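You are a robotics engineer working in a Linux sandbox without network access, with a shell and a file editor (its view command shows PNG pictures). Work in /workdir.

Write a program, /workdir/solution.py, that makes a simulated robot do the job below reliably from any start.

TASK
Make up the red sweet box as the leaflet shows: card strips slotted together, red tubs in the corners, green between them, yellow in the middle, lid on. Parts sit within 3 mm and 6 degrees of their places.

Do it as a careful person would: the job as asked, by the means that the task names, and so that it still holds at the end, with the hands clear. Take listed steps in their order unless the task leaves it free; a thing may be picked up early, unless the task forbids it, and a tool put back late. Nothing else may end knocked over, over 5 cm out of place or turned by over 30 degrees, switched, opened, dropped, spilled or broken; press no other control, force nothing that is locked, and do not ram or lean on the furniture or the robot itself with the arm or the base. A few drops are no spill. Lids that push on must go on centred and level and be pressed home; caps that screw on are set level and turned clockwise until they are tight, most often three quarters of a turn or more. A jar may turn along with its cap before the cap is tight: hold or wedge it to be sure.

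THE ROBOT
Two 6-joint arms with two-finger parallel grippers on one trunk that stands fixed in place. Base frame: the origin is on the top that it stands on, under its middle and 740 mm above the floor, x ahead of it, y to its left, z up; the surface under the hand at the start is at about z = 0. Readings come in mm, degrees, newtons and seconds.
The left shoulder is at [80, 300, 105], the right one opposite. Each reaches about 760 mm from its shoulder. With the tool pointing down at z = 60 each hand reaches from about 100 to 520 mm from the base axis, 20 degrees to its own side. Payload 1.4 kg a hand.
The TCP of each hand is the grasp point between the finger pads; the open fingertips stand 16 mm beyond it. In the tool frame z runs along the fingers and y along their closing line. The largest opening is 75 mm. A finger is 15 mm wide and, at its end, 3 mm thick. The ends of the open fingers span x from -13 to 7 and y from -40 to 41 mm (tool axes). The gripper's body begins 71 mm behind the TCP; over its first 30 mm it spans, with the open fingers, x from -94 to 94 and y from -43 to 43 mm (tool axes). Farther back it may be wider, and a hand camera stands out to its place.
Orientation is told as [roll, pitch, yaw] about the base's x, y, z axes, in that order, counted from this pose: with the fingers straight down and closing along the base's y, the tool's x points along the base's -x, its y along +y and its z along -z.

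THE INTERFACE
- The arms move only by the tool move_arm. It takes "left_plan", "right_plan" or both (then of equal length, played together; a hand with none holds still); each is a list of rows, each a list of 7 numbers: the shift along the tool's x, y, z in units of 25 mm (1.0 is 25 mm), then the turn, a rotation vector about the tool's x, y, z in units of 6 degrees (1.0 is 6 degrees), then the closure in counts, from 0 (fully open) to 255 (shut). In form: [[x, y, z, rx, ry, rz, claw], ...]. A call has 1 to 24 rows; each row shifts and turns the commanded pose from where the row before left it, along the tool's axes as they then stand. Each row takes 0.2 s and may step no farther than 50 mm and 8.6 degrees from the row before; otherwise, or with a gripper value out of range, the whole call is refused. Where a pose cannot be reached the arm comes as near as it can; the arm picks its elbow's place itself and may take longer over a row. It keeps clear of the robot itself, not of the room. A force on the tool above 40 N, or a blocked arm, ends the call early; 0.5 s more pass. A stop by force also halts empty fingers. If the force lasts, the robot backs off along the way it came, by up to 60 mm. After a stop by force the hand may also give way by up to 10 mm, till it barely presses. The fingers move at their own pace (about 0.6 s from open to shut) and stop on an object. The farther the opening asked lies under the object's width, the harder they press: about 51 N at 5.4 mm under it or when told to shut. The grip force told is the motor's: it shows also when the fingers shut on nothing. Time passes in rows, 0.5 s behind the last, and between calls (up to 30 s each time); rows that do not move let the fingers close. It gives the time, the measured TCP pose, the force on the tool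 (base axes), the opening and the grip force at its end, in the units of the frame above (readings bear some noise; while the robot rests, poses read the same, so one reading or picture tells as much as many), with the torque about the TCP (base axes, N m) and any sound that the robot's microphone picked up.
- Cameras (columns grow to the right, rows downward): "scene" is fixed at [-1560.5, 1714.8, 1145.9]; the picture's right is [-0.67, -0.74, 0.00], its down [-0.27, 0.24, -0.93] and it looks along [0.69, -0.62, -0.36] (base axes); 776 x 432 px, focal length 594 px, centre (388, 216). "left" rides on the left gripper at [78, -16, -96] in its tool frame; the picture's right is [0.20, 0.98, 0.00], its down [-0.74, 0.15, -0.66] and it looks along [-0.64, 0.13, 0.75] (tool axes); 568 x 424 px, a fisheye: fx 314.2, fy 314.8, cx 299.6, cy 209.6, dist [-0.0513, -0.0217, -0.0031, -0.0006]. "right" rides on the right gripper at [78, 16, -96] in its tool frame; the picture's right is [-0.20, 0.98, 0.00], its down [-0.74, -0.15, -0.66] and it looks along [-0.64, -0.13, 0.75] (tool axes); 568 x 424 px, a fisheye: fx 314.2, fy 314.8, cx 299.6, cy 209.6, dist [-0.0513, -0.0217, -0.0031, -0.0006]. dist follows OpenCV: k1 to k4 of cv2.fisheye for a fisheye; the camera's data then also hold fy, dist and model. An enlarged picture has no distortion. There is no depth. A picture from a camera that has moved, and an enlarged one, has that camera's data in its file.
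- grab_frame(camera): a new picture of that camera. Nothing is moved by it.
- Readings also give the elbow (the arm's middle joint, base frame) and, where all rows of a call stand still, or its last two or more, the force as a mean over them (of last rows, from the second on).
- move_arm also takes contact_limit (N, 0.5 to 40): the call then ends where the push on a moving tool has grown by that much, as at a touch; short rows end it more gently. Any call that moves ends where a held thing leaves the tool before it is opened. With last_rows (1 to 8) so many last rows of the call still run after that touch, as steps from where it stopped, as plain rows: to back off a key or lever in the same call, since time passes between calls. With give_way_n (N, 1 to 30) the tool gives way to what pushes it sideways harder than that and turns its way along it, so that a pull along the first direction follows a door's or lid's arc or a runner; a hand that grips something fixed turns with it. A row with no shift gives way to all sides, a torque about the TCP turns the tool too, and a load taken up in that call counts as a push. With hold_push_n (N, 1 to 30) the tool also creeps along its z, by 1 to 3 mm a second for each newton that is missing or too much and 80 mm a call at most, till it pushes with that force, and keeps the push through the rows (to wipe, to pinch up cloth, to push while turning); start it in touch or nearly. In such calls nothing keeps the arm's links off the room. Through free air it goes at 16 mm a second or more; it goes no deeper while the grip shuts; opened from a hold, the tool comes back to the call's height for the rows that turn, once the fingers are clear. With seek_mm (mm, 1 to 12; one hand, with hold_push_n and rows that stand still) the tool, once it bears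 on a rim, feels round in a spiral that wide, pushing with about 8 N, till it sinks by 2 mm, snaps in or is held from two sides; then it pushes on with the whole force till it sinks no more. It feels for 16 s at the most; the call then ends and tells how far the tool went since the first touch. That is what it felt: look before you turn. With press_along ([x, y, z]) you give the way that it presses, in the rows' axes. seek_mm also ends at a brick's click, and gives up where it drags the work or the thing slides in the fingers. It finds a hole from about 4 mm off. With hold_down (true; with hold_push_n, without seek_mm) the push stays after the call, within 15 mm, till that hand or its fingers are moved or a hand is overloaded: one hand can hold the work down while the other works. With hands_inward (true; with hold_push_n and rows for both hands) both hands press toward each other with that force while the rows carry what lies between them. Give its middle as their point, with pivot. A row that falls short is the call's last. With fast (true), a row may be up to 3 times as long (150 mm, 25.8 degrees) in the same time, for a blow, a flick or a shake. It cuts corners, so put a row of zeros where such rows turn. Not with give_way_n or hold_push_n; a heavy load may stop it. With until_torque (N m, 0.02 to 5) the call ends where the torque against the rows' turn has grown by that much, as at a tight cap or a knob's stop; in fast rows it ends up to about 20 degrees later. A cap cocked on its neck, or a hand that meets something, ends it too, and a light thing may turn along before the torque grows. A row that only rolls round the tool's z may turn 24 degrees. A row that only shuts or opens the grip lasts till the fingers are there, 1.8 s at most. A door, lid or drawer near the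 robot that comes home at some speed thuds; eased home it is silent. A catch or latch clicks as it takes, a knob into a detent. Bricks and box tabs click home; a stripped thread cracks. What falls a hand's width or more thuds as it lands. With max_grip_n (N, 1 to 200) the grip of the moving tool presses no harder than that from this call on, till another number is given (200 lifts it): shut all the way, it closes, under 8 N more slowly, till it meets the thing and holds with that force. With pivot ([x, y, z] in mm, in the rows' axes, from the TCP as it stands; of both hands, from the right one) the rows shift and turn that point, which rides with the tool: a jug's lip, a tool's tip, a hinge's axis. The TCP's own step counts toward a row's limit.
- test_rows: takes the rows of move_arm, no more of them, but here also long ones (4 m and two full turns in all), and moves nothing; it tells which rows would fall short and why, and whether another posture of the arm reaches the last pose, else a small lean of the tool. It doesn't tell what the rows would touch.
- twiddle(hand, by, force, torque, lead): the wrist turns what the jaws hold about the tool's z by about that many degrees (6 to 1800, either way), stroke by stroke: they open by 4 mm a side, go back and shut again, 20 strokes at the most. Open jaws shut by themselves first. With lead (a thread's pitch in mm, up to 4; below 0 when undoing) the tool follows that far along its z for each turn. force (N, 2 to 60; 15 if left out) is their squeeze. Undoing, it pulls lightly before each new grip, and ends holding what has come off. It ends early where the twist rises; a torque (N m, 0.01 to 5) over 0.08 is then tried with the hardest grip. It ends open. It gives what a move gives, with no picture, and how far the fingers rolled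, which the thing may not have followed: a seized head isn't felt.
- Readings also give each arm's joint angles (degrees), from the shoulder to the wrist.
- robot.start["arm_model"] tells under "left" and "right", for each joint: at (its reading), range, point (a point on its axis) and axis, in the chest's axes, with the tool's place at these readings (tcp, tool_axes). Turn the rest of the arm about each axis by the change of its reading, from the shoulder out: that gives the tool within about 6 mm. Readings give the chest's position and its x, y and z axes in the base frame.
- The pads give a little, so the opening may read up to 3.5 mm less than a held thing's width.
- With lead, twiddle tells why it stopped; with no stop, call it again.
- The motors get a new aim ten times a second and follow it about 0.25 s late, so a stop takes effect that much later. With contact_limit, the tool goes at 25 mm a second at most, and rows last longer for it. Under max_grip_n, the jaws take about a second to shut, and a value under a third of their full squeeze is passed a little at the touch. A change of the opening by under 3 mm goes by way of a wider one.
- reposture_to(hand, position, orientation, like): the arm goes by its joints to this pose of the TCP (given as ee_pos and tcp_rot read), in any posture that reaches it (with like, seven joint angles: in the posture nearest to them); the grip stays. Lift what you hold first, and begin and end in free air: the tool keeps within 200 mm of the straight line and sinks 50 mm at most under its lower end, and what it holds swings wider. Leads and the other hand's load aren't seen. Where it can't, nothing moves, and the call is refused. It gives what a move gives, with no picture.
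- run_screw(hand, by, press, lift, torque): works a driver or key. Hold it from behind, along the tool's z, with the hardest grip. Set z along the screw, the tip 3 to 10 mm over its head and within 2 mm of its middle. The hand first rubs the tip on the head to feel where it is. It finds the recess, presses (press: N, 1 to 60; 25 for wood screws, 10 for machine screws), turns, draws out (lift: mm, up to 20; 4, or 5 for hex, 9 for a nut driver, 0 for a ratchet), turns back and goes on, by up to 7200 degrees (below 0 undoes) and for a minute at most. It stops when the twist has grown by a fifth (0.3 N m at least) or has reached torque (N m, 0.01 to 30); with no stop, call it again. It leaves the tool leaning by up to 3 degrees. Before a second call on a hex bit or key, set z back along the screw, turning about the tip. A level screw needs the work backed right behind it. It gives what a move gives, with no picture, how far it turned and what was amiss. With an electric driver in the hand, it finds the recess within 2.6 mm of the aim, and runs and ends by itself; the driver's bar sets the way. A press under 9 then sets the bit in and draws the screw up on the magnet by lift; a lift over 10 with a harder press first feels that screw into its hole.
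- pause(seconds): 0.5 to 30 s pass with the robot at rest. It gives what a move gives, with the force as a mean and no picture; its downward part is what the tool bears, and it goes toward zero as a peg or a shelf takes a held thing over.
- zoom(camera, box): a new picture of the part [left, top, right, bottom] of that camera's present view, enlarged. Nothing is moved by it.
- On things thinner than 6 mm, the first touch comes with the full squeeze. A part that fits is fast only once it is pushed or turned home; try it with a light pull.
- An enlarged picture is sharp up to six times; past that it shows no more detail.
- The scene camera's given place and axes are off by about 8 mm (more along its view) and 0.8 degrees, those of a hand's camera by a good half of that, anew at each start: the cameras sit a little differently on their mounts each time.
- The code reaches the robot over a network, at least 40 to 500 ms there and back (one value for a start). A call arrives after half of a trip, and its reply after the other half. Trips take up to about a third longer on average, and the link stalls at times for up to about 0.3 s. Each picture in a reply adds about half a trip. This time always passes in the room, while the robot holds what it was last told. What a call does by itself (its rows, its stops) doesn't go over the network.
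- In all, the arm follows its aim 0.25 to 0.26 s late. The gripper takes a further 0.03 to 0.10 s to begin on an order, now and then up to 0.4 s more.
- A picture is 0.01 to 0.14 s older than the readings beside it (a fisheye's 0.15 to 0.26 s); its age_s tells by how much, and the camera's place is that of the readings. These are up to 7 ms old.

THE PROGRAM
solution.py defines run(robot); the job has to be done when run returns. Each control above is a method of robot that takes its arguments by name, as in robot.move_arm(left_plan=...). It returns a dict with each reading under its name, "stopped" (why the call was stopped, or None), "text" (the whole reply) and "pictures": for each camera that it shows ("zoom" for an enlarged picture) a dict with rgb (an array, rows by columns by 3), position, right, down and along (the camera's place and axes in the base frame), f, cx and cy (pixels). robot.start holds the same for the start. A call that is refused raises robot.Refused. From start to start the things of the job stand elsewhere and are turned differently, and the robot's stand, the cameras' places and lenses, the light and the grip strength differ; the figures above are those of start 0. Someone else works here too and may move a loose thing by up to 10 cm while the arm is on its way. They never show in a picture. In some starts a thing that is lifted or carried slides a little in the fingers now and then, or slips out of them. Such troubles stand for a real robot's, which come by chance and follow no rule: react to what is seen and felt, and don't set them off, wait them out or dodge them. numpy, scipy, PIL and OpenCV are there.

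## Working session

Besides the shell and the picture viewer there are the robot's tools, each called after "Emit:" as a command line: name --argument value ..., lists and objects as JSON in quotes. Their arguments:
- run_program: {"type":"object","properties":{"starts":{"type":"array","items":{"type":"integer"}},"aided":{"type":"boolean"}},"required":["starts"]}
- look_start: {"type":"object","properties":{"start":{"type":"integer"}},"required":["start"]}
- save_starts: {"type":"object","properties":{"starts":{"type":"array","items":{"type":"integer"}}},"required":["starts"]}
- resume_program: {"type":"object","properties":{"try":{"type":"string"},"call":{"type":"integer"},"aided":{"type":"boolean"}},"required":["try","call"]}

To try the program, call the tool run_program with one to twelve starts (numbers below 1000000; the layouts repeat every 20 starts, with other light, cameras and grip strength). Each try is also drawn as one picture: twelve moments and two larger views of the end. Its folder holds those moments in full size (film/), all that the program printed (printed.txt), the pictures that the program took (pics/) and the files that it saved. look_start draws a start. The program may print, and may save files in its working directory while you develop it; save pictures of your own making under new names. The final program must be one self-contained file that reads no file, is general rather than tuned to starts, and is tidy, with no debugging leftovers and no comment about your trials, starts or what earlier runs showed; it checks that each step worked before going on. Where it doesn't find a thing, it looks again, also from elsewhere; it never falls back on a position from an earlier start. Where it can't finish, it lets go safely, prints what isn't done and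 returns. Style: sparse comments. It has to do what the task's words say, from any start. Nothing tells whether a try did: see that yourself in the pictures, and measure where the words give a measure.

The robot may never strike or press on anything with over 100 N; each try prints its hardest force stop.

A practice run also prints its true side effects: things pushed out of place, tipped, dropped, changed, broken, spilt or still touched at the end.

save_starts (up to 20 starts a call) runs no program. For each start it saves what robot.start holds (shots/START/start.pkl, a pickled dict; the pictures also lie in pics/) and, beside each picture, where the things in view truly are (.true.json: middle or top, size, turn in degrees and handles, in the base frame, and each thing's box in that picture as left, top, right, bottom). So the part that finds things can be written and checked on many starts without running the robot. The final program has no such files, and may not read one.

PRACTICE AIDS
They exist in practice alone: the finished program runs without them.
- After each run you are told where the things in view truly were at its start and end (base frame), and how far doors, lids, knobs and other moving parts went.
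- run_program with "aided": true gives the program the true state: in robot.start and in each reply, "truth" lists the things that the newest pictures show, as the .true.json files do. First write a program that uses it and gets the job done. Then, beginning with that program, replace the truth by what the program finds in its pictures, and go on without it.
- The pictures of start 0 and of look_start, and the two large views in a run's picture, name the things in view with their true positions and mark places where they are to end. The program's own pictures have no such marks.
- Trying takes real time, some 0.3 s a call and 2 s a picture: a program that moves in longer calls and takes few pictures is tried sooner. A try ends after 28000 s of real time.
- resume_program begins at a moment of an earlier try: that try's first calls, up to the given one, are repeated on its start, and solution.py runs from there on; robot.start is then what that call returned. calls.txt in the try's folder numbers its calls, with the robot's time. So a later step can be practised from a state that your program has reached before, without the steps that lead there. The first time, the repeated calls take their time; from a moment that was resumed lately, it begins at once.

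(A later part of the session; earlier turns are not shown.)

```bash
cd /workdir; cat src/10_head.py src/20_models.py src/30_vision.py
```

```text
"""Make up the sweet box: strips, tubs and lid, guided by the hand cameras."""
from collections import Counter, namedtuple

import cv2
import numpy as np
from scipy.linalg import block_diag
from scipy.ndimage import map_coordinates
from scipy.spatial import ConvexHull
from scipy.spatial.transform import Rotation

# Part sizes in mm.
FLOOR, RIM, SHOULDER, PITCH = 6.0, 40.0, 21.5, 63.0
STRIP_H, RACK_TOP, RACK_SEATS = 34.0, 42.0, (45.0, 15.0, -15.0, -45.0)
TUB_H, TUB_R, TUB_RING = 54.0, 27.0, 21.13
LID_H, LID_LINE, KNOB_TOP, KNOB_R = 44.0, 83.6, 72.0, 13.7
# Finger cross-sections in the tool frame: z, near x, far x, inner y, outer y.
FINGER = ((16, 7.5, -4.8, 0, 2.8), (-11, 7.6, -27.6, 0.72, 7.6), (-54, 8, -66, 3.5, 25.4))
DOWN = np.diag([-1.0, 1.0, -1.0])
DEG = np.pi / 180


class Trouble(Exception):
    """A step cannot be done."""


class Slipped(Trouble):
    """The load has left the fingers."""


# ---------------------------------------------------------------- geometry

def rot(vector):
    return cv2.Rodrigues(np.asarray(vector, float))[0]


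def rotvec(R):
    return Rotation.from_matrix(R).as_rotvec()


def pose(R=None, p=(0, 0, 0)):
    T = np.eye(4)
    T[:3, 3] = p
    if R is not None:
        T[:3, :3] = R
    return T


def shift(x=0.0, y=0.0, z=0.0):
    return pose(p=(x, y, z))


def flat(x, y, yaw=0.0, z=0.0):
    return pose(rot([0, 0, yaw * DEG]), (x, y, z))


def inv(T):
    return pose(T[:3, :3].T, -T[:3, :3].T @ T[:3, 3])


def apply(T, points):
    return np.asarray(points, float) @ T[:3, :3].T + T[:3, 3]


def nudge(x):
    """Pose from a shift in mm and a turn in degrees."""
    return pose(rot(np.asarray(x[3:6]) * DEG), x[:3])


def gap(A, B):
    """The nudge that takes A to B, in A's axes."""
    D = inv(A) @ B
    return np.r_[D[:3, 3], rotvec(D[:3, :3]) / DEG]


def heading(T):
    return np.arctan2(T[1, 0], T[0, 0]) / DEG


def wrap(angle, period=360):
    return (angle + period / 2) % period - period / 2


def tool(p, yaw=0.0, lean=0.0, roll=0.0):
    """Tool pose: the camera faces along yaw, and lean tips the fingers that way."""
    return pose(Rotation.from_euler("xyz", [roll, -lean, yaw], degrees=True).as_matrix() @ DOWN, p)


def tool_angles(T):
    roll, pitch, yaw = Rotation.from_matrix(T[:3, :3] @ DOWN).as_euler("xyz", degrees=True)
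    return np.array([yaw, -pitch, roll])


def unit(v):
    return v / (np.linalg.norm(v, axis=-1, keepdims=True) + 1e-12)


def circle(radius, n, z=0.0):
    a = np.arange(n) * 2 * np.pi / n
    return np.c_[radius * np.cos(a), radius * np.sin(a), np.full(n, z)]


def block(xs, ys, zs):
    return np.array([(x, y, z) for x in xs for y in ys for z in zs], float)


def blur(image, sigma):
    return cv2.GaussianBlur(image, (0, 0), sigma)


# ---------------------------------------------------------------- part models

class Solid:
    """Convex pieces, each with its tone on top and on the sides, seen by their edges."""
    ridge = False

    def __init__(self, pieces, channel="gold", spacing=4.0, backdrop=0.0):
        self.channel, self.backdrop = channel, backdrop
        self.tones = np.array([tone for _, tone in pieces], float)
        faces, points, tangents = [], [], []
        for corners, _ in pieces:
            planes = np.unique(ConvexHull(corners).equations.round(6) + 0.0, axis=0)
            faces.append(planes)
            on = np.abs(corners @ planes[:, :3].T + planes[:, 3]) < 1e-3
            for a, b in np.argwhere(np.tril(on @ on.T.astype(int) >= 2, -1)):
                edge = corners[b] - corners[a]
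                n = int(np.linalg.norm(edge) / spacing)
                points += [corners[a] + edge * (k + 0.5) / n for k in range(n)]
                tangents += [unit(edge)] * n
        most = max(map(len, faces))
        self.planes = np.array([np.vstack([f, np.tile([0, 0, 0, -1], (most - len(f), 1))])
                                for f in faces], np.float32)
        self.points, self.tangents = np.array(points), np.array(tangents)

    def cast(self, eye, through):
        """How far (1 is the given point) each ray gets, and the tone that it meets."""
        normals = self.planes[..., :3]
        rays = (through - eye).astype(np.float32)
        rate = (normals.reshape(-1, 3) @ rays.T).reshape(*normals.shape[:2], -1) + np.float32(1e-7)
        t = -(normals @ eye + self.planes[..., 3]).astype(np.float32)[..., None] / rate
        entries = np.where(rate < 0, t, -1e9)
        entry = entries.max(1)
        entry[(entry > np.where(rate > 0, t, 1e9).min(1)) | (entry < 0)] = np.inf
        piece, ray = entry.argmin(0), np.arange(len(rays))
        up = np.clip(normals[piece, entries[piece, :, ray].argmax(1), 2], 0, 1)
        tone = self.tones[piece, 0] * up + self.tones[piece, 1] * (1 - up)
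        return entry[piece, ray], np.where(np.isfinite(entry[piece, ray]), tone, self.backdrop)

    def marks(self, eye):
        """Edge points in sight: place, direction, the way to the lighter side, contrast."""
        sight = self.points - eye
        across = np.cross(unit(sight), self.tangents)
        keep = np.linalg.norm(across, axis=1) > 0.2
        keep &= self.cast(eye, self.points)[0] > 1 - 1.0 / np.linalg.norm(sight, axis=1)
        P, D, N = self.points[keep], self.tangents[keep], unit(across[keep])
        step = self.cast(eye, P + 0.4 * N)[1] - self.cast(eye, P - 0.4 * N)[1]
        keep = np.abs(step) > 0.3
        return P[keep], D[keep], (N * np.sign(step)[:, None])[keep], np.abs(step[keep])


class Line:
    """A thin printed line on a flat top."""
    ridge = True

    def __init__(self, points, tangents, channel):
        self.points, self.tangents, self.channel = points, tangents, channel

    def marks(self, eye):
        return self.points, self.tangents, np.cross(self.tangents, [0, 0, 1]), np.ones(len(self.points))


GOLD, DULL = (1.0, 0.6), (0.0, 0.0)


def strip_pieces(slots_up, place=np.eye(4)):
    """A strip along x, with the middle of its top edge at the origin."""
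    outlines = [[(-29.45, 0), (-29.45, 30), (-26.95, 34), (26.95, 34), (29.45, 30), (29.45, 0)]]
    for s in (-1, 1):
        outlines.append([(s * x, z) for x, z in ((29.45, 0), (33.55, 0), (33.55, 17), (29.45, 17))])
        outlines.append([(s * x, z) for x, z in ((33.55, 0), (89.9, 0), (91.9, 4), (91.9, 30),
                                                 (89.9, 34), (36.05, 34), (33.55, 30))])
    return [(apply(place, [(x, y, z - STRIP_H if slots_up else -z) for x, z in outline
                           for y in (-1.5, 1.5)]), GOLD) for outline in outlines]


def box_pieces():
    pieces = [(block((-93, 93), (-93, 93), (0, FLOOR)), DULL)]
    wall = ((92.8, 0), (104, 0), (104, 21.3), (92.8, 21.3))
    neck = ((92.8, 21.3), (98.2, 21.3), (98.2, 34.5), (95.2, RIM), (92.8, RIM))
    rib = ((1.85, FLOOR), (5.9, FLOOR), (5.9, 35), (4.9, 35), (1.85, 28.7))
    for side in range(4):
        turn = flat(0, 0, 90 * side)
        for outline, tone in ((wall, DULL), (neck, GOLD)):
            pieces.append((apply(turn, [(r, s * r, z) for r, z in outline for s in (-1, 1)]), tone))
        for y in (-PITCH / 2, PITCH / 2):
            for s in (-1, 1):
                corners = [(x, y + s * w, z) for w, z in rib for x in (87.8, 92.8)]
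                pieces.append((apply(turn, corners), (0.8, 0.6)))
    return pieces


def rack_pieces(strips):
    """The rack with the strips that it holds, given as {seat: slots up}."""
    wood = (0.45, 0.25)
    pieces = [(block((-99.6, 99.6), (-61.8, 61.8), (0, 8)), wood)]
    for x in (-66, 66):
        for y0, y1 in ((-58.5, -47), (-43, -17), (-13, 13), (17, 43), (47, 58.5)):
            pieces.append((block((x - 8, x + 8), (y0, y1), (8, 20)), wood))
    for seat, slots_up in strips.items():
        pieces += strip_pieces(slots_up, shift(y=seat, z=RACK_TOP))
    return pieces


def finger_hulls(opening, sections=FINGER):
    def corners(side, z, near, far, inner, outer):
        return [(x, side * (opening / 2 + y), z)
                for x, y in ((near, inner), (near, outer), (far, inner), (far, inner + 1))]
    return [np.array(corners(side, *low) + corners(side, *high), float)
            for side in (-1, 1) for low, high in zip(sections, sections[1:])]


def gripper_hulls(opening):
    return finger_hulls(opening, FINGER + ((-75, 9, -90, 2, 27),)) + [block((-94, -25), (-75, 75), (-140, -58))]


def tub_hull(top):
    return apply(top, np.vstack([circle(TUB_R + 1, 16, z) for z in (0, -TUB_H)]))


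def ring_model(colour):
    return Line(circle(TUB_RING, 64), np.cross([0, 0, 1], circle(1, 64)), colour + " ring")


def lid_model():
    along = np.linspace(-0.96, 0.96, 44) * LID_LINE
    turns = [flat(0, 0, 90 * side) for side in range(4)]
    points = np.vstack([apply(T, block([LID_LINE], along, [LID_H])) for T in turns])
    return Line(points, np.repeat([T[:3, 1] for T in turns], len(along), 0), "lid line")


# ---------------------------------------------------------------- vision

class View:
    """One picture of a hand camera; all poses here are in the camera's frame."""

    def __init__(self, picture, gains=None):
        rgb = picture["rgb"].astype(np.float32)
        self.dist = picture.get("dist")
        self.focal = np.array([picture["f"], picture.get("fy", picture["f"])])
        self.centre = np.array([picture["cx"], picture["cy"]]) - (0.5 if self.dist is None else 0)
        self.size = np.array(rgb.shape[1::-1])
        self.scale = float(np.clip(self.focal[0] / 600, 1, 2.5))
        high, low = rgb.max(2), rgb.min(2)
        grey = rgb[(low > 0.6 * high) & (high > 50) & (high < 245)]
        if gains is None:
            tint = np.median(grey, axis=0) if len(grey) > 2000 else np.ones(3)
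            gains = (tint.mean() / tint).astype(np.float32)
        self.gains, self.rgb = gains, rgb * gains
        lit = cv2.dilate((blur(high, 2) > 6).astype(np.uint8), np.ones((5, 5)))
        self.lens = cv2.erode(lit, np.ones((17, 17))) if self.dist is not None else np.ones_like(lit)
        self.channels = {}

    def project(self, points):
        xy, z = points[..., :2], points[..., 2:]
        if self.dist is None:
            return self.centre + self.focal * xy / np.maximum(z, 1e-3)
        r = np.linalg.norm(xy, axis=-1, keepdims=True) + 1e-9
        angle = np.arctan2(r, z)
        bend = 1 + sum(k * np.minimum(angle, 1.3) ** (2 * n + 2) for n, k in enumerate(self.dist))
        return self.centre + self.focal * xy * angle * bend / r

    def sample(self, image, pixels, outside=0.0, order=1):
        return map_coordinates(image, [pixels[..., 1], pixels[..., 0]], order=order, cval=outside)

    def clear_of(self, hulls):
        """Mask of the pixels that none of these convex bodies covers."""
        covered = np.zeros_like(self.lens)
        for corners in hulls:
            points = np.vstack([corners, ((corners[:, None] + corners[None]) / 2).reshape(-1, 3)])
            points = points[points[:, 2] > 5]
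            if len(points) > 3:
                pixels = np.clip(self.project(points), -3000, 3000).round().astype(np.int32)
                cv2.fillConvexPoly(covered, cv2.convexHull(pixels), 1)
        grow = 2 * int(3 * self.scale) + 1
        return self.lens & (1 - cv2.dilate(covered, np.ones((grow, grow))))

    def channel(self, name):
        if name not in self.channels:
            r, g, b = np.moveaxis(self.rgb, 2, 0)
            high = self.rgb.max(2)
            ramp = lambda value, start: np.clip((value / (high + 15) - start) / 0.15, 0, 1)
            recipes = {
                "gold": lambda: np.minimum(r, g) - b,
                "dark": lambda: -np.minimum(high, 140),
                "lid line": lambda: g - b,
                "red ring": lambda: g, "green ring": lambda: r, "yellow ring": lambda: -g,
                "red": lambda: ramp(r - 1.2 * g, 0.1) * np.clip((r - 60) / 30, 0, 1),
                "green": lambda: ramp(g - r, 0.15),
                "yellow": lambda: ramp(np.minimum(r, 1.2 * g) - b - 2 * np.maximum(g - r, 0), 0.33),
            }
            self.channels[name] = blur(recipes[name]().astype(np.float32), 0.7 * self.scale)
        return self.channels[name]

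    def from_above(self, image, clear, world, corner, size, z, step):
        """The image laid onto the level plane at height z; rows run along y."""
        x, y = np.meshgrid(corner[0] + step * np.arange(size[0]), corner[1] + step * np.arange(size[1]))
        pixels = self.project(apply(world, np.dstack([x, y, np.full(x.shape, z)]))).astype(np.float32)
        seen = cv2.remap(clear, pixels, None, cv2.INTER_NEAREST).astype(np.float32)
        return cv2.remap(image, pixels, None, cv2.INTER_LINEAR) * seen, seen


class Fit:
    """A model drawn onto a picture's edges, from pose T with covariance prior (mm, degrees)."""

    def __init__(self, view, model, T, prior, clear, reach):
        self.view, self.model, self.T = view, model, T
        self.share, self.count, self.info = 0.0, 0, np.zeros((6, 6))
        self.clear = clear.astype(np.float32)
        self.image = np.where(clear > 0, view.channel(model.channel), np.nan)
        stiffness, eye = np.linalg.inv(prior), None
        radii = [max(reach * 0.68 ** k, 1.5) for k in range(int(np.log(max(reach, 1.5) / 1.5) / 0.385) + 3)]
        for radius in radii:
            if eye is None or np.linalg.norm(inv(self.T)[:3, 3] - eye) > 3:
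                eye = inv(self.T)[:3, 3]
                marks = model.marks(eye)
            points, pixels, normals, contrast, found = self.search(*marks, radius * view.scale)
            if found.sum() < 8:
                self.share, self.count = 0.0, 0
                return
            for _ in range(3):
                miss = lambda P: ((view.project(apply(P, points)) - pixels) * normals).sum(1) / view.scale
                error = miss(self.T)
                J = np.stack([(miss(self.T @ step) - error) / 0.01 for step in NUDGES], 1)
                noise = max(radius / 3, 0.5)
                weight = found * np.minimum(contrast / 0.6, 1) ** 2 / (noise ** 2 + error ** 2) / 2
                self.info = J.T @ (J * weight[:, None])
                pull = J.T @ (weight * error) + stiffness @ gap(T, self.T)
                self.T = self.T @ nudge(-np.linalg.solve(self.info + stiffness, pull))
        strong = contrast > 0.42
        self.points, self.hit = points[strong], (found & (np.abs(error) < 1.0))[strong]
        self.count = int(self.hit.sum())
        self.share = self.count / max(len(self.hit), 1)

    def search(self, points, tangents, lighter, contrast, radius):
        """For each mark in sight, the best edge or line across it."""
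        view = self.view
        pixels = view.project(apply(self.T, points))
        keep = view.sample(self.clear, pixels) > 0.99
        points, tangents, lighter, pixels = points[keep], tangents[keep], lighter[keep], pixels[keep]
        along = unit(view.project(apply(self.T, points + 0.1 * tangents)) - pixels)
        normals = along[:, ::-1] * [-1, 1]
        normals *= np.sign(((view.project(apply(self.T, points + 0.1 * lighter)) - pixels) * normals)
                           .sum(1, keepdims=True))
        step, half = 0.5 * view.scale, 5 if self.model.ridge else 2
        n = int(radius / step) + 1
        offsets = np.arange(-n - half, n + half + 1) * step
        line = pixels[:, None] + offsets[:, None] * normals[:, None]
        values = np.mean([view.sample(self.image, line + k * view.scale * along[:, None], np.nan)
                          for k in (-1, 0, 1)], axis=0)
        before, after = values[:, :-2 * half], values[:, 2 * half:]
        if self.model.ridge:
            response = values[:, half:-half] - (before + after) / 2
            gate = values[:, half:-half] - np.maximum(before, after)
        else:
            response = gate = after - before
        seen = np.isfinite(response[:, n])
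        response, offsets = np.nan_to_num(response), offsets[half:-half]
        middle = response[:, 1:-1]
        peaks = (middle >= response[:, :-2]) & (middle > response[:, 2:]) & (np.nan_to_num(gate[:, 1:-1]) > 7)
        merit = peaks * np.minimum(middle, 60) * np.exp(-0.5 * (offsets[1:-1] / radius) ** 2)
        best, row = merit.argmax(1) + 1, np.arange(len(points))
        a, b, c = (response[row, best + k] for k in (-1, 0, 1))
        at = offsets[best] + step * np.clip(0.5 * (a - c) / np.minimum(a - 2 * b + c, -1e-6), -1, 1)
        result = points, pixels + at[:, None] * normals, normals, contrast[keep], merit.max(1) > 0
        return [part[seen] for part in result]

    def good(self, share=0.7, count=60):
        return self.share >= share and self.count >= count

    def merit(self):
        return self.count * self.share ** 2


NUDGES = [nudge(0.01 * axis) for axis in np.eye(6)]


def spread(*sigmas):
    return np.diag(np.square(np.array(sigmas, float)))


def peaks_of(score, count, apart):
    """The highest separate peaks of a map, as (score, column, row)."""
    score, found = score.copy(), []
    for _ in range(count):
        _, best, _, (column, row) = cv2.minMaxLoc(score)
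        found.append((best, column, row))
        cv2.circle(score, (column, row), apart, float(score.min()), -1)
    return found


TABLE_CORNER, TABLE_SIZE = np.array([20.0, -850.0]), np.array([660, 1450])


def level_guesses(view, clear, world, colour, z, pattern, yaws, count=3):
    """Places (x, y, yaw) on the table where a colour follows pattern(x, y), best first."""
    step = 4.0
    image, seen = view.from_above(blur(view.channel(colour), 1.5), clear, world, TABLE_CORNER,
                                  (TABLE_SIZE / step).astype(int), z, step)
    image = blur(image - 0.25 * seen, 1.0)
    x, y = np.meshgrid(*[np.arange(-42, 43) * step] * 2)
    scores = []
    for yaw in yaws:
        c, s = np.cos(yaw * DEG), np.sin(yaw * DEG)
        kernel = pattern(c * x + s * y, c * y - s * x).astype(np.float32)
        scores.append(cv2.filter2D(image, -1, kernel / np.maximum(kernel, 0).sum(),
                                   borderType=cv2.BORDER_CONSTANT))
    which = np.argmax(scores, axis=0)
    return [(*(TABLE_CORNER + step * np.array([column, row])), yaws[which[row, column]])
            for score, column, row in peaks_of(np.max(scores, axis=0), count, 5) if score > 0.08]


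def band(r, low, high):
    return (r >= low) & (r <= high)


def box_pattern(x, y):
    r = np.maximum(np.abs(x), np.abs(y))
    return band(r, 88, 102) - 0.4 * band(r, 62, 78) - 0.25 * band(r, 112, 124)


def lid_pattern(x, y):
    r = np.maximum(np.abs(x), np.abs(y))
    return band(r, 82, 104) - 0.3 * band(r, 25, 65) - 0.2 * band(r, 118, 134)


def rack_pattern(seats):
    def pattern(x, y):
        off = np.min([np.abs(y - seat) for seat in seats], axis=0)
        inside = (np.abs(x) < 92) & (off < 7)
        around = ((np.abs(x) > 102) | (off > 25)) & (np.abs(x) < 125) & (off < 45)
        return inside - 0.7 * around * inside.sum() / around.sum()
    return pattern


def ring_fit(view, clear, colour, T, prior, reach):
    """A tub's top, found by its printed ring on the right colour."""
    fit = Fit(view, RINGS[colour], T, prior, clear, reach)
    if fit.good(0.6, 22):
        beside = view.project(apply(fit.T, fit.points[fit.hit] * 1.13))
        if view.sample(view.channel(colour), beside).mean() > 0.35:
            return fit
    return None


def find_tubs(view, clear, world):
    """The upright tubs in a picture, as (colour, fit); world is the base frame's pose."""
    step, z, tubs = 1.5, 59.0, []
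    eye = inv(world)[:3, 3]
    corner, size = eye[:2] - 330, (440, 440)
    r = np.hypot(*np.meshgrid(*[np.arange(-20, 21) * step] * 2))
    disc, ring = band(r, 0, 26).astype(np.float32), np.exp(-0.5 * ((r - TUB_RING) / 1.5) ** 2).astype(np.float32)
    for colour in RINGS:
        lines = view.from_above(view.channel(colour + " ring"), clear, world, corner, size, z, step)[0]
        lines = np.clip((lines - cv2.morphologyEx(lines, cv2.MORPH_OPEN, np.ones((5, 5)))) / 25, 0, 1)
        fill = view.from_above(view.channel(colour), clear, world, corner, size, z, step)[0]
        score = cv2.filter2D(lines, -1, ring / ring.sum()) * cv2.filter2D(fill, -1, disc / disc.sum())
        for value, column, row in peaks_of(score, 7, 16):
            if value > 0.02:
                T = world @ shift(*(corner + step * np.array([column, row])), z)
                fit = ring_fit(view, clear, colour, T, spread(8, 8, 8, 1.5, 1.5, 0.1), 6)
                if fit and all(np.linalg.norm(fit.T[:3, 3] - other.T[:3, 3]) > 30 for _, other in tubs):
                    tubs.append((colour, fit))
    return tubs


def fit_fingers(view, opening, T):
    """The tool's true pose, from the outline of the fingers."""
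    model = Solid([(hull, (1, 1)) for hull in finger_hulls(opening)], "dark", 2.0)
    keep = model.points[:, 2] > -48
    model.points, model.tangents = model.points[keep], model.tangents[keep]
    points, _, inward, _ = model.marks(inv(T)[:3, 3])
    image = blur(view.channel("dark"), 1.5)
    offsets = block(*[np.arange(-14, 15, 2.0)] * 2, np.arange(-21, 22, 3.0))
    tone = lambda side: view.sample(image, view.project(apply(T, points + side * inward) + offsets[:, None]), -140)
    inner = tone(1.2)
    score = np.minimum(inner - tone(-1.2), 25).mean(1) - 0.3 * inner.std(1)
    fits = [Fit(view, model, shift(*offset) @ T, spread(8, 8, 8, 0.4, 0.4, 0.4), view.lens, 5)
            for offset in offsets[np.argsort(-score)[:3]]]
    return max(fits, key=Fit.merit)


RINGS = {colour: ring_model(colour) for colour in ("red", "green", "yellow")}




def slot_dip(view, strip):
    """How much darker a strip's top edge is at the slots; negative where it does not show."""
    dips = []
    for side in (-1, 1):
        pixels = view.project(apply(strip, block(side * np.arange(16, 48, 0.5), (-0.7, 0, 0.7), [0])))
        gold = view.sample(view.channel("gold"), pixels).reshape(-1, 3).max(1)
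        beside = min(np.median(gold[:16]), np.median(gold[-16:]))
        if view.sample(view.hand, pixels, order=0).all() and beside > 40:
            dips.append(max(1 - gold[20:44].min() / beside, 0))
    return max(dips, default=-1)
```

```bash
cd /workdir; cat src/40_kinematics.py src/50_arm.py
```

```text
# ---------------------------------------------------------------- kinematics

def angle_about(axis, u, v):
    return np.arctan2(axis @ np.cross(u, v), u @ v - (axis @ u) * (axis @ v)) / DEG


class Chain:
    """An arm's joints (degrees): a swivel, three parallel hinges and a crossed wrist pair."""

    def __init__(self, start, hand):
        model = start["arm_model"][hand]
        real = np.linalg.norm(model["axis"], axis=1) > 0.5
        chest = pose(np.array(start["chest axes"]).T, start["chest position"])
        self.at, self.range = np.array(model["at"])[real], np.array(model["range"])[real]
        self.points = apply(chest, np.array(model["point"])[real])
        self.axes = unit(np.array(model["axis"])[real] @ chest[:3, :3].T)
        u, _, v = np.linalg.svd(np.array(model["tool_axes"]).T)
        self.home = chest @ pose(u @ v, model["tcp"])
        self.wrist = self.points[5] + self.axes[5] * ((self.points[4] - self.points[5]) @ self.axes[5])

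    def turn(self, joint, angle):
        R = rot(self.axes[joint] * angle * DEG)
        return pose(R, self.points[joint] - R @ self.points[joint])

    def forward(self, q):
        T = self.home
        for joint in range(5, -1, -1):
            T = self.turn(joint, q[joint] - self.at[joint]) @ T
        return T

    def inverse(self, T):
        """Joint angles for a pose; the elbow comes out negative where it is too far away."""
        a, p = self.axes, self.points
        moved = T @ inv(self.home)
        swivel = angle_about(a[0], self.wrist - p[0], apply(moved, self.wrist) - p[0])
        moved = self.turn(0, -swivel) @ moved
        last = moved[:3, :3] @ a[5]
        tilt = np.sign(a[1] @ np.cross(a[4], a[5])) * (np.arcsin(a[1] @ last) - np.arcsin(a[1] @ a[5])) / DEG
        pitch = angle_about(a[1], self.turn(4, tilt)[:3, :3] @ a[5], last)
        R = rot(a[1] * pitch * DEG)
        reach = apply(moved, self.wrist) + R @ (p[3] - self.wrist) - p[1]
        upper, fore = p[2] - p[1], p[3] - p[2]
        cosine = (reach @ reach - upper @ upper - fore @ fore) / 2 / np.sqrt((upper @ upper) * (fore @ fore))
        bend = np.arccos(max(cosine, -1)) / DEG if cosine < 1 else 100 * (1 - cosine)
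        elbow = bend - angle_about(a[1], upper, fore)
        shoulder = angle_about(a[1], apply(self.turn(2, elbow), p[3]) - p[1], reach)
        roll = angle_about(a[5], a[4], (R @ self.turn(4, tilt)[:3, :3]).T @ moved[:3, :3] @ a[4])
        return self.at + [swivel, shoulder, elbow, pitch - shoulder - elbow, tilt, roll]

    def room(self, q):
        """Degrees left to the nearest joint limit; a stretched elbow counts as one."""
        left = np.minimum(q - self.range[:, 0], self.range[:, 1] - q)
        return min(left.min(), (q[2] - 12) / 3)
class Filter:
    """Kalman filter for the arms' errors and the places of box, rack and lid."""

    def __init__(self):
        self.x, self.P = np.zeros(0), np.zeros((0, 0))

    def add(self, sigmas):
        part = np.arange(len(sigmas)) + len(self.x)
        self.x, self.P = np.r_[self.x, np.zeros(len(part))], block_diag(self.P, spread(*sigmas))
        return part

    def loosen(self, part, sigmas, keep=1.0):
        """Let a part drift by sigmas, remembering the share keep of it."""
        self.x[part] *= keep
        self.P[part] *= keep
        self.P[:, part] *= keep
        self.P[part, part] += np.square(sigmas)

    @staticmethod
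    def linear(predict, x):
        T = predict(x)
        return T, np.stack([gap(T, predict(x + step)) / 0.01 for step in 0.01 * np.eye(len(x))], 1)

    def expect(self, predict):
        T, H = self.linear(predict, self.x)
        return T, H @ self.P @ H.T

    def correct(self, predict, fit, roughness, limit=np.inf):
        """Take in a fit, unless its surprise is over the limit."""
        noise = np.linalg.inv(fit.info + 1e-3 * np.eye(6)) + spread(0.2, 0.2, 0.25, 0.08, 0.08, 0.06) * roughness ** 2
        x = self.x
        for _ in range(2):
            T, H = self.linear(predict, x)
            miss = gap(T, fit.T) + H @ (x - self.x)
            weight = np.linalg.inv(H @ self.P @ H.T + noise)
            gain = self.P @ H.T @ weight
            x = self.x + gain @ miss
        self.surprise = miss @ weight @ miss
        if self.surprise > limit:
            return False
        P = self.P - gain @ H @ self.P
        self.x, self.P = x, (P + P.T) / 2
        return True


# ---------------------------------------------------------------- arms

# Degrees by which friction makes each joint trail its aim.
TRAIL = np.array([0.27, 0.62, 0.42, 0.42, 0.55, 0.38])
# Part of the tool's error that holds only near the present posture.
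SLACK = np.array([0.7, 0.7, 0.5, 0.17, 0.17, 0.2])
FINGERTIPS = block([0], (-25, 25), [16])


class Arm:
    """An arm that moves to true poses, as far as the filter knows its errors."""

    def __init__(self, robot, hand, estimate):
        self.robot, self.hand, self.estimate = robot, hand, estimate
        self.side = 1 if hand == "left" else -1
        self.chain = Chain(robot.start, hand)
        self.base = self.chain.points[0]
        self.offsets, self.slopes = estimate.add([2.5] * 6), estimate.add([0.015] * 6)
        self.footing, self.tip = estimate.add([3, 1, 1]), estimate.add([2, 2, 2, 0.4, 0.4, 0.4])
        self.slack = estimate.add(SLACK)
        self.note(robot.start)
        self.aim, self.q_seen, self.claw, self.gains = self.read, self.q, 0.0, None
        self.mount = inv(camera_pose(robot.start["pictures"][hand])) @ self.read
        self.load = None

    def note(self, reply):
        roll, pitch, yaw = reply[self.hand + "_tcp_rot"]
        self.read = tool(reply[self.hand + "_ee_pos"], yaw, -pitch, roll)
        self.q = self.chain.inverse(self.read)
        self.opening = reply[self.hand + "_opening"]

    def fading(self, q):
        return np.exp(-np.linalg.norm(q - self.q_seen) / 40)

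    def pose_at(self, q, x):
        bent = q - self.chain.at
        bent[3] = bent[1:4].sum()
        rise, about_x, about_y = x[self.footing]
        footing = shift(*self.base) @ nudge([0, 0, rise, about_x, about_y, 0]) @ shift(*-self.base)
        return (footing @ self.chain.forward(q + x[self.offsets] + x[self.slopes] * bent)
                @ nudge(x[self.tip] + self.fading(q) * x[self.slack]))

    def where(self):
        return self.pose_at(self.q, self.estimate.x)

    def world(self):
        """The base frame as the camera sees it."""
        return self.mount @ inv(self.where())

    def joints(self, T, rounds=3):
        q = self.chain.inverse(T)
        for _ in range(rounds):
            q = np.clip(q, self.chain.range[:, 0] - 10, self.chain.range[:, 1] + 10)
            q = self.chain.inverse(T @ inv(self.pose_at(q, self.estimate.x)) @ self.chain.forward(q))
        return q

    def eased(self, T):
        """Joints for T, with the fingers tipped outward as far as the limits need."""
        across = unit(np.cross(T[:3, 3] - self.base, [0, 0, 1]))
        for lean in np.r_[0:8, 8:36:2]:
            q = self.joints(pose(rot(across * lean * DEG) @ T[:3, :3], T[:3, 3]))
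            if self.chain.room(q) > 1:
                return q
        raise Trouble(f"the {self.hand} arm does not reach {T[:3, 3].round()}")

    def send(self, rows, **options):
        reply = self.robot.move_arm(**{self.hand + "_plan": [[*map(float, row), self.claw] for row in rows]},
                                    **options)
        self.note(reply)
        done = not reply["stopped"] and not any("reach" in key for key in reply)
        if not done:
            self.aim = self.read
        return done

    def play(self, path, free=True):
        """Follow joint angles, one row each, with the aim led ahead of the friction."""
        path, rows = [self.q, *path], []
        for k in range(1, len(path)):
            way = path[k] - path[max(k - 4, 0)]
            lead = TRAIL * np.sign(way) * np.clip(np.abs(way) / 0.05 - 1, 0, 1)
            step = gap(self.aim, self.chain.forward(path[k] + lead))
            n = int(max(np.linalg.norm(step[:3]) / 45, np.linalg.norm(step[3:]) / 8)) + 1
            for part in range(n):
                row = gap(self.aim, self.chain.forward(path[k] + lead)) / (n - part)
                self.aim = self.aim @ nudge(row)
                rows.append(row / [25, 25, 25, 6, 6, 6])
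        rows.append(np.zeros(6))
        if not all(self.send(rows[k:k + 24]) for k in range(0, len(rows), 24)):
            return False
        if free:
            miss = np.clip(path[-1] - self.q, -0.6, 0.6)
            self.aim = self.chain.forward(self.chain.inverse(self.aim) - 0.35 * miss)
        return True

    def straight(self, A, B, step):
        turn = gap(A, B)[3:]
        n = int(max(np.linalg.norm(B[:3, 3] - A[:3, 3]) / step, np.linalg.norm(turn) / 5)) + 1
        return [self.eased(pose(A[:3, :3] @ rot(turn * DEG * s), A[:3, 3] + s * (B[:3, 3] - A[:3, 3])))
                for s in np.arange(1, n + 1) / n]

    def line(self, T, step=8.0, free=True):
        return self.play(self.straight(self.where(), T, step), free)

    def relax(self):
        self.play([self.q], free=False)

    def rise(self, height, step=8.0):
        return self.line(shift(z=height) @ self.where(), step)

    def travel(self, T, height):
        """Up to the height, across by the joints, and down to T."""
        start = self.where()
        up, over = (shift(z=max(height - P[2, 3], 0)) @ P for P in (start, T))
        path = self.straight(start, up, 12) if up[2, 3] - start[2, 3] > 2 else []
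        first, last = self.eased(up), self.eased(over)
        n = int(max(np.linalg.norm(over[:3, 3] - up[:3, 3]) / 28, np.abs(last - first).max() / 5)) + 2
        for s in np.arange(1, n + 1) / n:
            s -= 0.5 * np.sin(2 * np.pi * s) / (2 * np.pi)
            P = self.pose_at(first + s * (last - first), self.estimate.x)
            P[2, 3] = up[2, 3] + s * (over[2, 3] - up[2, 3])
            path.append(self.eased(P))
        if over[2, 3] - T[2, 3] > 2:
            path += self.straight(over, T, 10)
        if not self.play(path):
            raise Trouble(f"the {self.hand} arm was stopped on its way")

    def off(self, T, points):
        """How far these points of the tool are from their places at T; height counts half."""
        return np.linalg.norm((apply(self.where(), points) - apply(T, points)) * [1, 1, 0.5], axis=1).max()

    def settle(self, T, points=FINGERTIPS, within=1.0, tries=6):
        for _ in range(tries):
            if self.off(T, points) < within:
                return True
            self.line(T)
        return self.off(T, points) < 2 * within

    def grip(self, opening, force=200):
        self.claw = float(np.clip(255 * (1 - opening / 75), 0, 255))
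        self.send(np.zeros((3, 6)), max_grip_n=force)

    def view(self, box=None):
        """A new picture, with the mask of what the hand and its load leave in sight."""
        if box is None:
            picture = self.robot.grab_frame(camera=self.hand)["pictures"][self.hand]
        else:
            picture = self.robot.zoom(camera=self.hand, box=[int(v) for v in box])["pictures"]["zoom"]
        view = View(picture, self.gains if box is not None else None)
        self.gains = view.gains
        view.hand = view.clear_of([apply(self.mount, hull) for hull in gripper_hulls(self.opening)])
        return view


def camera_pose(picture):
    u, _, v = np.linalg.svd(np.array([picture["right"], picture["down"], picture["along"]]).T)
    return pose(u @ v, picture["position"])
```

```bash
cd /workdir; cat src/60_things.py src/70_job.py
```

```text
# ---------------------------------------------------------------- things

class Landmark:
    """A thing on the table whose place the filter keeps."""
    hidden, known = (), False

    def __init__(self, estimate):
        self.estimate, self.part = estimate, estimate.add([1, 1, 1])

    def place(self):
        return flat(*self.estimate.x[self.part])

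    def disturb(self, distance, angle):
        self.estimate.loosen(self.part, [distance, distance, angle])


class Box(Landmark):
    name, colour, height, symmetry, marks, usual = "box", "yellow", 38, 90, 150, (300, -50)
    roughness = 1.0
    bulk = block((-106, 106), (-106, 106), (0, FLOOR + TUB_H))
    pattern = staticmethod(box_pattern)

    def __init__(self, estimate):
        super().__init__(estimate)
        self.strips, self.tubs = [], {}
        self.rebuild()

    def rebuild(self):
        self.model = Solid(box_pieces() + [piece for strip in self.strips for piece in strip_pieces(*strip)])
        self.hidden = [tub_hull(cell_top(cell)) for cell in self.tubs]


class Rack(Landmark):
    name, colour, height, symmetry, marks, usual = "rack", "yellow", 36, 180, 90, (300, -270)
    roughness = 2.2
    bulk = block((-100, 100), (-62, 62), (0, RACK_TOP))

    def __init__(self, estimate):
        super().__init__(estimate)
        self.strips = dict.fromkeys(RACK_SEATS, False)
        self.rebuild()

    def rebuild(self):
        self.model, self.pattern = Solid(rack_pieces(self.strips)), rack_pattern(list(self.strips) or RACK_SEATS)


class Lid(Landmark):
    name, colour, height, symmetry, marks, usual = "lid", "red", LID_H, 90, 70, (330, -500)
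    roughness = 1.6
    bulk = block((-106, 106), (-106, 106), (0, LID_H))
    pattern, model = staticmethod(lid_pattern), lid_model()


def cell_top(cell):
    return shift(PITCH * cell[0], PITCH * cell[1], FLOOR + TUB_H)


class Tub:
    """A loose upright tub, known by the middle of its top."""

    def __init__(self, colour, top):
        self.colour, self.top = colour, top

    def apart(self, point):
        return np.linalg.norm(self.top[:2] - point[:2])


IN_HAND = (200, 0, 400, 200)


class Load:
    """A thing to carry; T is its pose in the tool frame."""
    T = None

    def gripped(self, arm):
        pass

    def refit(self, arm, view):
        """Measure the pose in the fingers again; false if the thing is gone."""
        fits = [self.match(view, arm.mount @ self.T @ nudge(slide)) for slide in self.slides]
        fit = max(filter(None, fits), key=Fit.merit, default=None)
        self.fit = fit
        if fit:
            self.T = inv(arm.mount) @ fit.T
        return bool(fit)


class StripLoad(Load):
    name, opening, force, widths, depth, lift = "strip", 24, 200, (0, 4.5), 16, 42
    grasps = [tool((0, 0, 0), 0, lean) for lean in (0, 10, 20)]
    hulls = [block((-92, 92), (-2, 2), (0, -STRIP_H))]
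    points = block((-92, 92), [0], [-STRIP_H])
    slides = [np.zeros(6)]
    clearance, hover, stages, release = 78, 40, (33, 24, 10, 0, -7), 20

    def __init__(self, slots_up):
        self.model = Solid(strip_pieces(slots_up), spacing=1.0)

    def match(self, view, T):
        fit = Fit(view, self.model, T, spread(2, 0.02, 2, 0.03, 2, 0.03), view.hand, 6)
        return fit if fit.good(0.5, 40) else None

    def refit(self, arm, view):
        return super().refit(arm, arm.view(IN_HAND))

    def gripped(self, arm):
        """Seen edge-on, its height is best known from the rack; the picture gives the rest."""
        view = arm.view(IN_HAND)
        fit = Fit(view, self.model, arm.mount @ self.T, spread(1, 1, 0.02, 1, 0.02, 1), view.hand, 8)
        self.fit = fit
        if fit.good(0.5, 40):
            self.T = inv(arm.mount) @ fit.T


class TubLoad(Load):
    opening, force, widths, depth, lift = 68, 30, (48, 57), 12, 44
    grasps = [tool((0, 0, 4), 0, lean) for lean in (-10, 0, 10, 20, 30)]
    hulls = [tub_hull(np.eye(4))]
    points = block([0], [0], (0, -TUB_H))
    slides = [np.zeros(6)]
    clearance, hover, stages, release = 72, 40, (26, 12, 3, -2), 64

    def __init__(self, colour):
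        self.colour, self.name = colour, colour + " tub"

    def match(self, view, T):
        return ring_fit(view, view.hand, self.colour, T, spread(4, 1, 4, 2, 6, 0.1), 10)


class LidLoad(Load):
    name, opening, force, widths, depth, lift = "lid", 50, 40, (20, 30), 14, 52
    grasps = [tool((0, 0, KNOB_TOP + 2), yaw, lean) for yaw in (0, 30, 60) for lean in (10, 20)]
    hulls = [apply(flat(0, 0, 90 * side), block((79, 105), (-105, 105), (0, LID_H))) for side in range(4)]
    hulls.append(np.vstack([circle(19, 12, LID_H), circle(19, 12, KNOB_TOP)]))
    points = block((-100, 100), (-100, 100), [0])
    slides = [np.zeros(6)]
    clearance, hover, stages, release = 72, 44, (34, 24, 12, 0, -8, -16, -24), 50

    def match(self, view, T):
        fit = Fit(view, Lid.model, T, spread(3, 3, 3, 3, 3, 3), view.hand, 12)
        return fit if fit.good(0.6, 40) else None
# ---------------------------------------------------------------- seeing and handling

# Places to look from, about an arm's base: radius, azimuth and the hand's turn, inward.
LOOKOUTS = ((200, 10, 0), (260, 60, -25), (230, -45, 15), (370, 25, 0), (370, -25, 0),
            (380, 60, 0), (240, -30, 80), (240, 45, -80), (330, -65, 0))
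LOOK_HEIGHT = 120.0


class Bench:
    """What the robot knows of the table, and the moves that all steps share."""

    def __init__(self, robot):
        self.robot, self.estimate = robot, Filter()
        self.arms = self.left, self.right = [Arm(robot, hand, self.estimate) for hand in ("left", "right")]
        self.box, self.rack, self.lid = (kind(self.estimate) for kind in (Box, Rack, Lid))
        self.tubs, self.busy = [], list(self.arms)

    # ---- moving

    def use(self, arm):
        for other in self.busy:
            if other is not arm:
                other.travel(tool((200, 470 * other.side, 125), 50 * other.side), 125)
        self.busy = [arm]

    def safe_height(self, arm, T):
        if arm.load is None:
            return 105
        return arm.load.clearance + T[2, 3] - apply(T @ arm.load.T, arm.load.points)[:, 2].min()

    def go(self, arm, T):
        """Travel to T above everything on the table, with the other arm out of the way."""
        self.use(arm)
        arm.travel(T, self.safe_height(arm, T))

    def overlook(self, arm, spot, turn=0.0, lean=0.0):
        """Go where the hand's camera has a good view of a spot on the table."""
        way = np.asarray(spot[:2]) - arm.base[:2]
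        yaw = np.arctan2(way[1], way[0]) / DEG + turn
        way = way - 35 * flat(0, 0, yaw)[:2, 0]
        way = unit(way) * np.clip(np.linalg.norm(way), 175, 410)
        if arm.load:
            lean = tool_angles(inv(arm.load.T))[1]
        T = tool((*(arm.base[:2] + way), LOOK_HEIGHT), yaw, lean)
        self.go(arm, shift(z=max(self.safe_height(arm, T) - LOOK_HEIGHT, 0)) @ T)

    def lookouts(self, arm, spot):
        """Visit the arm's lookouts, the nearest to a spot first."""
        stops = [(arm.base[:2] + (radius + 35) * flat(0, 0, -arm.side * azimuth)[:2, 0], -arm.side * turn)
                 for radius, azimuth, turn in LOOKOUTS]
        for place, turn in sorted(stops, key=lambda stop: np.linalg.norm(stop[0] - spot[:2])):
            self.overlook(arm, place, turn)
            yield

    # ---- looking

    def sight(self, arm, thing, view=None):
        """Find a landmark in a picture and learn from it; false if it does not show."""
        view = view or arm.view()
        estimate, world = self.estimate, arm.world()
        held = [apply(arm.mount @ arm.load.T, hull) for hull in arm.load.hulls] if arm.load else []
        clear = view.hand & view.clear_of(held)
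        keep = min(arm.fading(arm.q), 0.95)
        estimate.loosen(arm.slack, SLACK * np.sqrt(1 - keep ** 2), keep)
        arm.q_seen = arm.q

        def predict(x):
            return arm.mount @ inv(arm.pose_at(arm.q, x)) @ flat(*x[thing.part])

        def match(T, prior, reach):
            hidden = [apply(T, hull) for hull in thing.hidden]
            return Fit(view, thing.model, T, prior, clear & view.clear_of(hidden), reach)

        fit = None
        if thing.known:
            T, doubt = estimate.expect(predict)
            reach = np.clip(3 * np.sqrt(np.trace(doubt[:3, :3])), 6, 14)
            fit = match(T, 4 * doubt + spread(3, 3, 1.5, 0.5, 0.5, 1.5), reach)
        if not (fit and fit.good(0.7, 50)):
            if thing is not self.box and self.box.known:
                clear = clear & view.clear_of([apply(world @ self.box.place(), self.box.bulk)])
            yaws = estimate.x[thing.part][2] + np.arange(-thing.symmetry / 2, thing.symmetry / 2, 5)
            guesses = level_guesses(view, clear, world, thing.colour, thing.height, thing.pattern, yaws)
            fits = [match(world @ flat(*guess), spread(12, 12, 15, 3, 3, 5), 14) for guess in guesses]
            fits = [match(fit.T, spread(5, 5, 5, 2, 2, 2), 5) for fit in fits if fit.good(0.5, 30)]
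            fit = max(fits, key=Fit.merit, default=None)
            if not (fit and fit.good(0.75, thing.marks)):
                return False
            place = inv(world) @ fit.T
            estimate.x[thing.part] = *place[:2, 3], heading(place)
            thing.disturb(100, 30)
            thing.known = True
        if not estimate.correct(predict, fit, thing.roughness, limit=30):
            thing.disturb(20, 8)
            estimate.correct(predict, fit, thing.roughness)
        self.fit = fit
        return True

    def find(self, arm, thing):
        """Look for a landmark where it was last, then from everywhere else."""
        spot = thing.place()[:2, 3] if thing.known else np.array(thing.usual)
        self.overlook(arm, spot)
        if not (self.sight(arm, thing) or any(self.sight(arm, thing) for _ in self.lookouts(arm, spot))):
            raise Trouble(f"the {thing.name} is not to be seen")

    def notice_tubs(self, arm, view):
        """Bring the list of loose tubs up to date; gives those in the picture."""
        world, placed = arm.world(), self.placed_tubs()
        seen = [Tub(colour, (inv(world) @ fit.T)[:3, 3]) for colour, fit in find_tubs(view, view.hand, world)]
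        seen = [tub for tub in seen if all(tub.apart(top) > 20 for top in placed)]
        self.tubs = [old for old in self.tubs if all(old.apart(tub.top) > 45 for tub in seen)] + seen
        return seen

    def placed_tubs(self):
        return [(self.box.place() @ cell_top(cell))[:3, 3] for cell in self.box.tubs]

    # ---- planning

    def comfort(self, arm, T, lift):
        """How well an arm works from T up to lift above it; minus infinity if not at all."""
        q = arm.joints(T, 1)
        room = min(arm.chain.room(q), arm.chain.room(arm.joints(shift(z=lift) @ T, 1)))
        body = apply(T, [(85, -16 * arm.side, -90), (-15, 70, -80), (-15, -70, -80), (-90, 0, -80)])
        posts = np.array([self.left.base, self.right.base, (0, 0, 0)])
        space = np.linalg.norm(body[:, None, :2] - posts[:, :2], axis=2).min()
        if room < 1.5 or space < 55:
            return -np.inf
        return min(room, 7) + min(space, 100) / 8 - abs(q[5]) / 60 - abs(tool_angles(T)[1] - 5) / 25

    def crowding(self, T, opening):
        """A penalty for open fingers at T coming near the tubs around them."""
        tops = [top for top in self.placed_tubs() + [tub.top for tub in self.tubs]
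                if 25 < np.linalg.norm(top[:2] - T[:2, 3]) < 120]
        low, high = np.array(FINGER[:2])
        cuts = [low + s * (high - low) for s in np.linspace(0, 1, 10)]
        corners = apply(T, [(x, side * (opening / 2 + y), z) for z, near, far, inner, outer in cuts
                            for x, y in ((near, outer), (far, inner + 1.5)) for side in (-1, 1)])
        space = min((np.linalg.norm(corner[:2] - top[:2]) - TUB_R for top in tops for corner in corners
                     if corner[2] < top[2] + 2), default=99)
        return np.inf if space < 0.5 else max(8 - space, 0)

    def options(self, load, places):
        """For each arm and grasp, the best of these equal poses of the load, as (score, index)."""
        result = {}
        for k, grasp in enumerate(load.grasps):
            poses = [place @ grasp for place in places]
            penalties = [self.crowding(T, load.opening) if isinstance(load, TubLoad) else 0 for T in poses]
            for arm in self.arms:
                result[arm, k] = max((self.comfort(arm, T, load.lift) - penalty, index)
                                     for index, (T, penalty) in enumerate(zip(poses, penalties)))
        return result

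    def best_way(self, source, target):
        """The best way to carry between two sets of options."""
        return max((Way(score + target[arm, k][0] + (arm in self.busy), arm, k, index)
                    for (arm, k), (score, index) in source.items()), key=lambda way: way.score)

    # ---- taking and putting

    def take(self, arm, load, grasp, place, locate):
        """Grip the load at place; locate(view) gives its pose afresh, or None."""
        def look():
            now = locate(arm.view())
            if now is None or np.abs(gap(place, now)).max() > 25:
                raise Trouble(f"the {load.name} is not where it was")
            return now @ grasp

        self.go(arm, shift(z=load.depth + 28) @ place @ grasp)
        arm.grip(load.opening)
        goal = look()
        arm.settle(shift(z=load.depth + 7) @ goal, within=1.5)
        arm.line(goal, 5)
        for _ in range(3):
            goal = look()
            if arm.off(goal, FINGERTIPS) < 1.5:
                break
            if arm.off(goal, FINGERTIPS) > 6:
                raise Trouble(f"the {load.name} is not between the fingers")
            arm.settle(goal)
        arm.relax()
        before = arm.where()
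        arm.grip(0, load.force)
        if not load.widths[0] <= arm.opening <= load.widths[1]:
            arm.grip(load.opening)
            raise Trouble(f"the fingers missed the {load.name}")
        load.T = inv(before) @ goal @ inv(grasp)
        load.T[1, 3] -= apply(load.T, grasp[:3, 3])[1]
        arm.load = load
        load.gripped(arm)
        arm.rise(load.lift, 5)

    def check_load(self, arm, view=None):
        load = arm.load
        if arm.opening < load.widths[0] or not load.refit(arm, view):
            arm.load = None
            raise Slipped(f"the {load.name} has slipped from the fingers")

    def align(self, arm, thing, seat, height):
        """Bring the load over its seat in a landmark, by sight; gives the tool's goal or None."""
        load = arm.load
        for _ in range(5):
            view = arm.view()
            self.check_load(arm, view)
            if not self.sight(arm, thing, view):
                return None
            goal, points = thing.place() @ seat @ inv(load.T), apply(load.T, load.points)
            off = arm.off(shift(z=height) @ goal, points)
            if off > 25:
                return None
            if arm.settle(shift(z=height) @ goal, points, 1.0) and off < 2.5:
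                return goal
        return None

    def lower(self, arm, goal, stages):
        """Go down by stages; false if the load meets something above its seat."""
        for height in stages:
            arm.line(shift(z=height) @ goal, 3, free=height > 5)
            if arm.where()[2, 3] - goal[2, 3] > max(height, 0) + 3.5:
                return False
        return True

    def put(self, arm, thing, seats):
        """Set the load into one of these equal seats of a landmark and let go; gives that seat."""
        load = arm.load
        for _ in range(4):
            poses = [thing.place() @ seat @ inv(load.T) for seat in seats]
            scores = [self.comfort(arm, T, load.lift - 8) - isinstance(load, TubLoad) * min(self.crowding(T, 62), 20)
                      for T in poses]
            if max(scores) == -np.inf:
                break
            seat = seats[np.argmax(scores)]
            self.go(arm, shift(z=load.lift) @ poses[np.argmax(scores)])
            goal = self.align(arm, thing, seat, load.hover)
            if goal is None:
                self.find(arm, thing)
            elif self.lower(arm, goal, load.stages):
                self.release(arm)
                thing.disturb(1, 0.5)
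                return seat
            else:
                arm.line(shift(z=load.lift) @ goal, 5)
                thing.disturb(3, 1)
        raise Trouble(f"the {load.name} does not go into its place")

    def release(self, arm):
        load, arm.load = arm.load, None
        arm.relax()
        arm.grip(load.release)
        arm.rise(load.depth + 16, 6)


Way = namedtuple("Way", "score arm grasp index")
```

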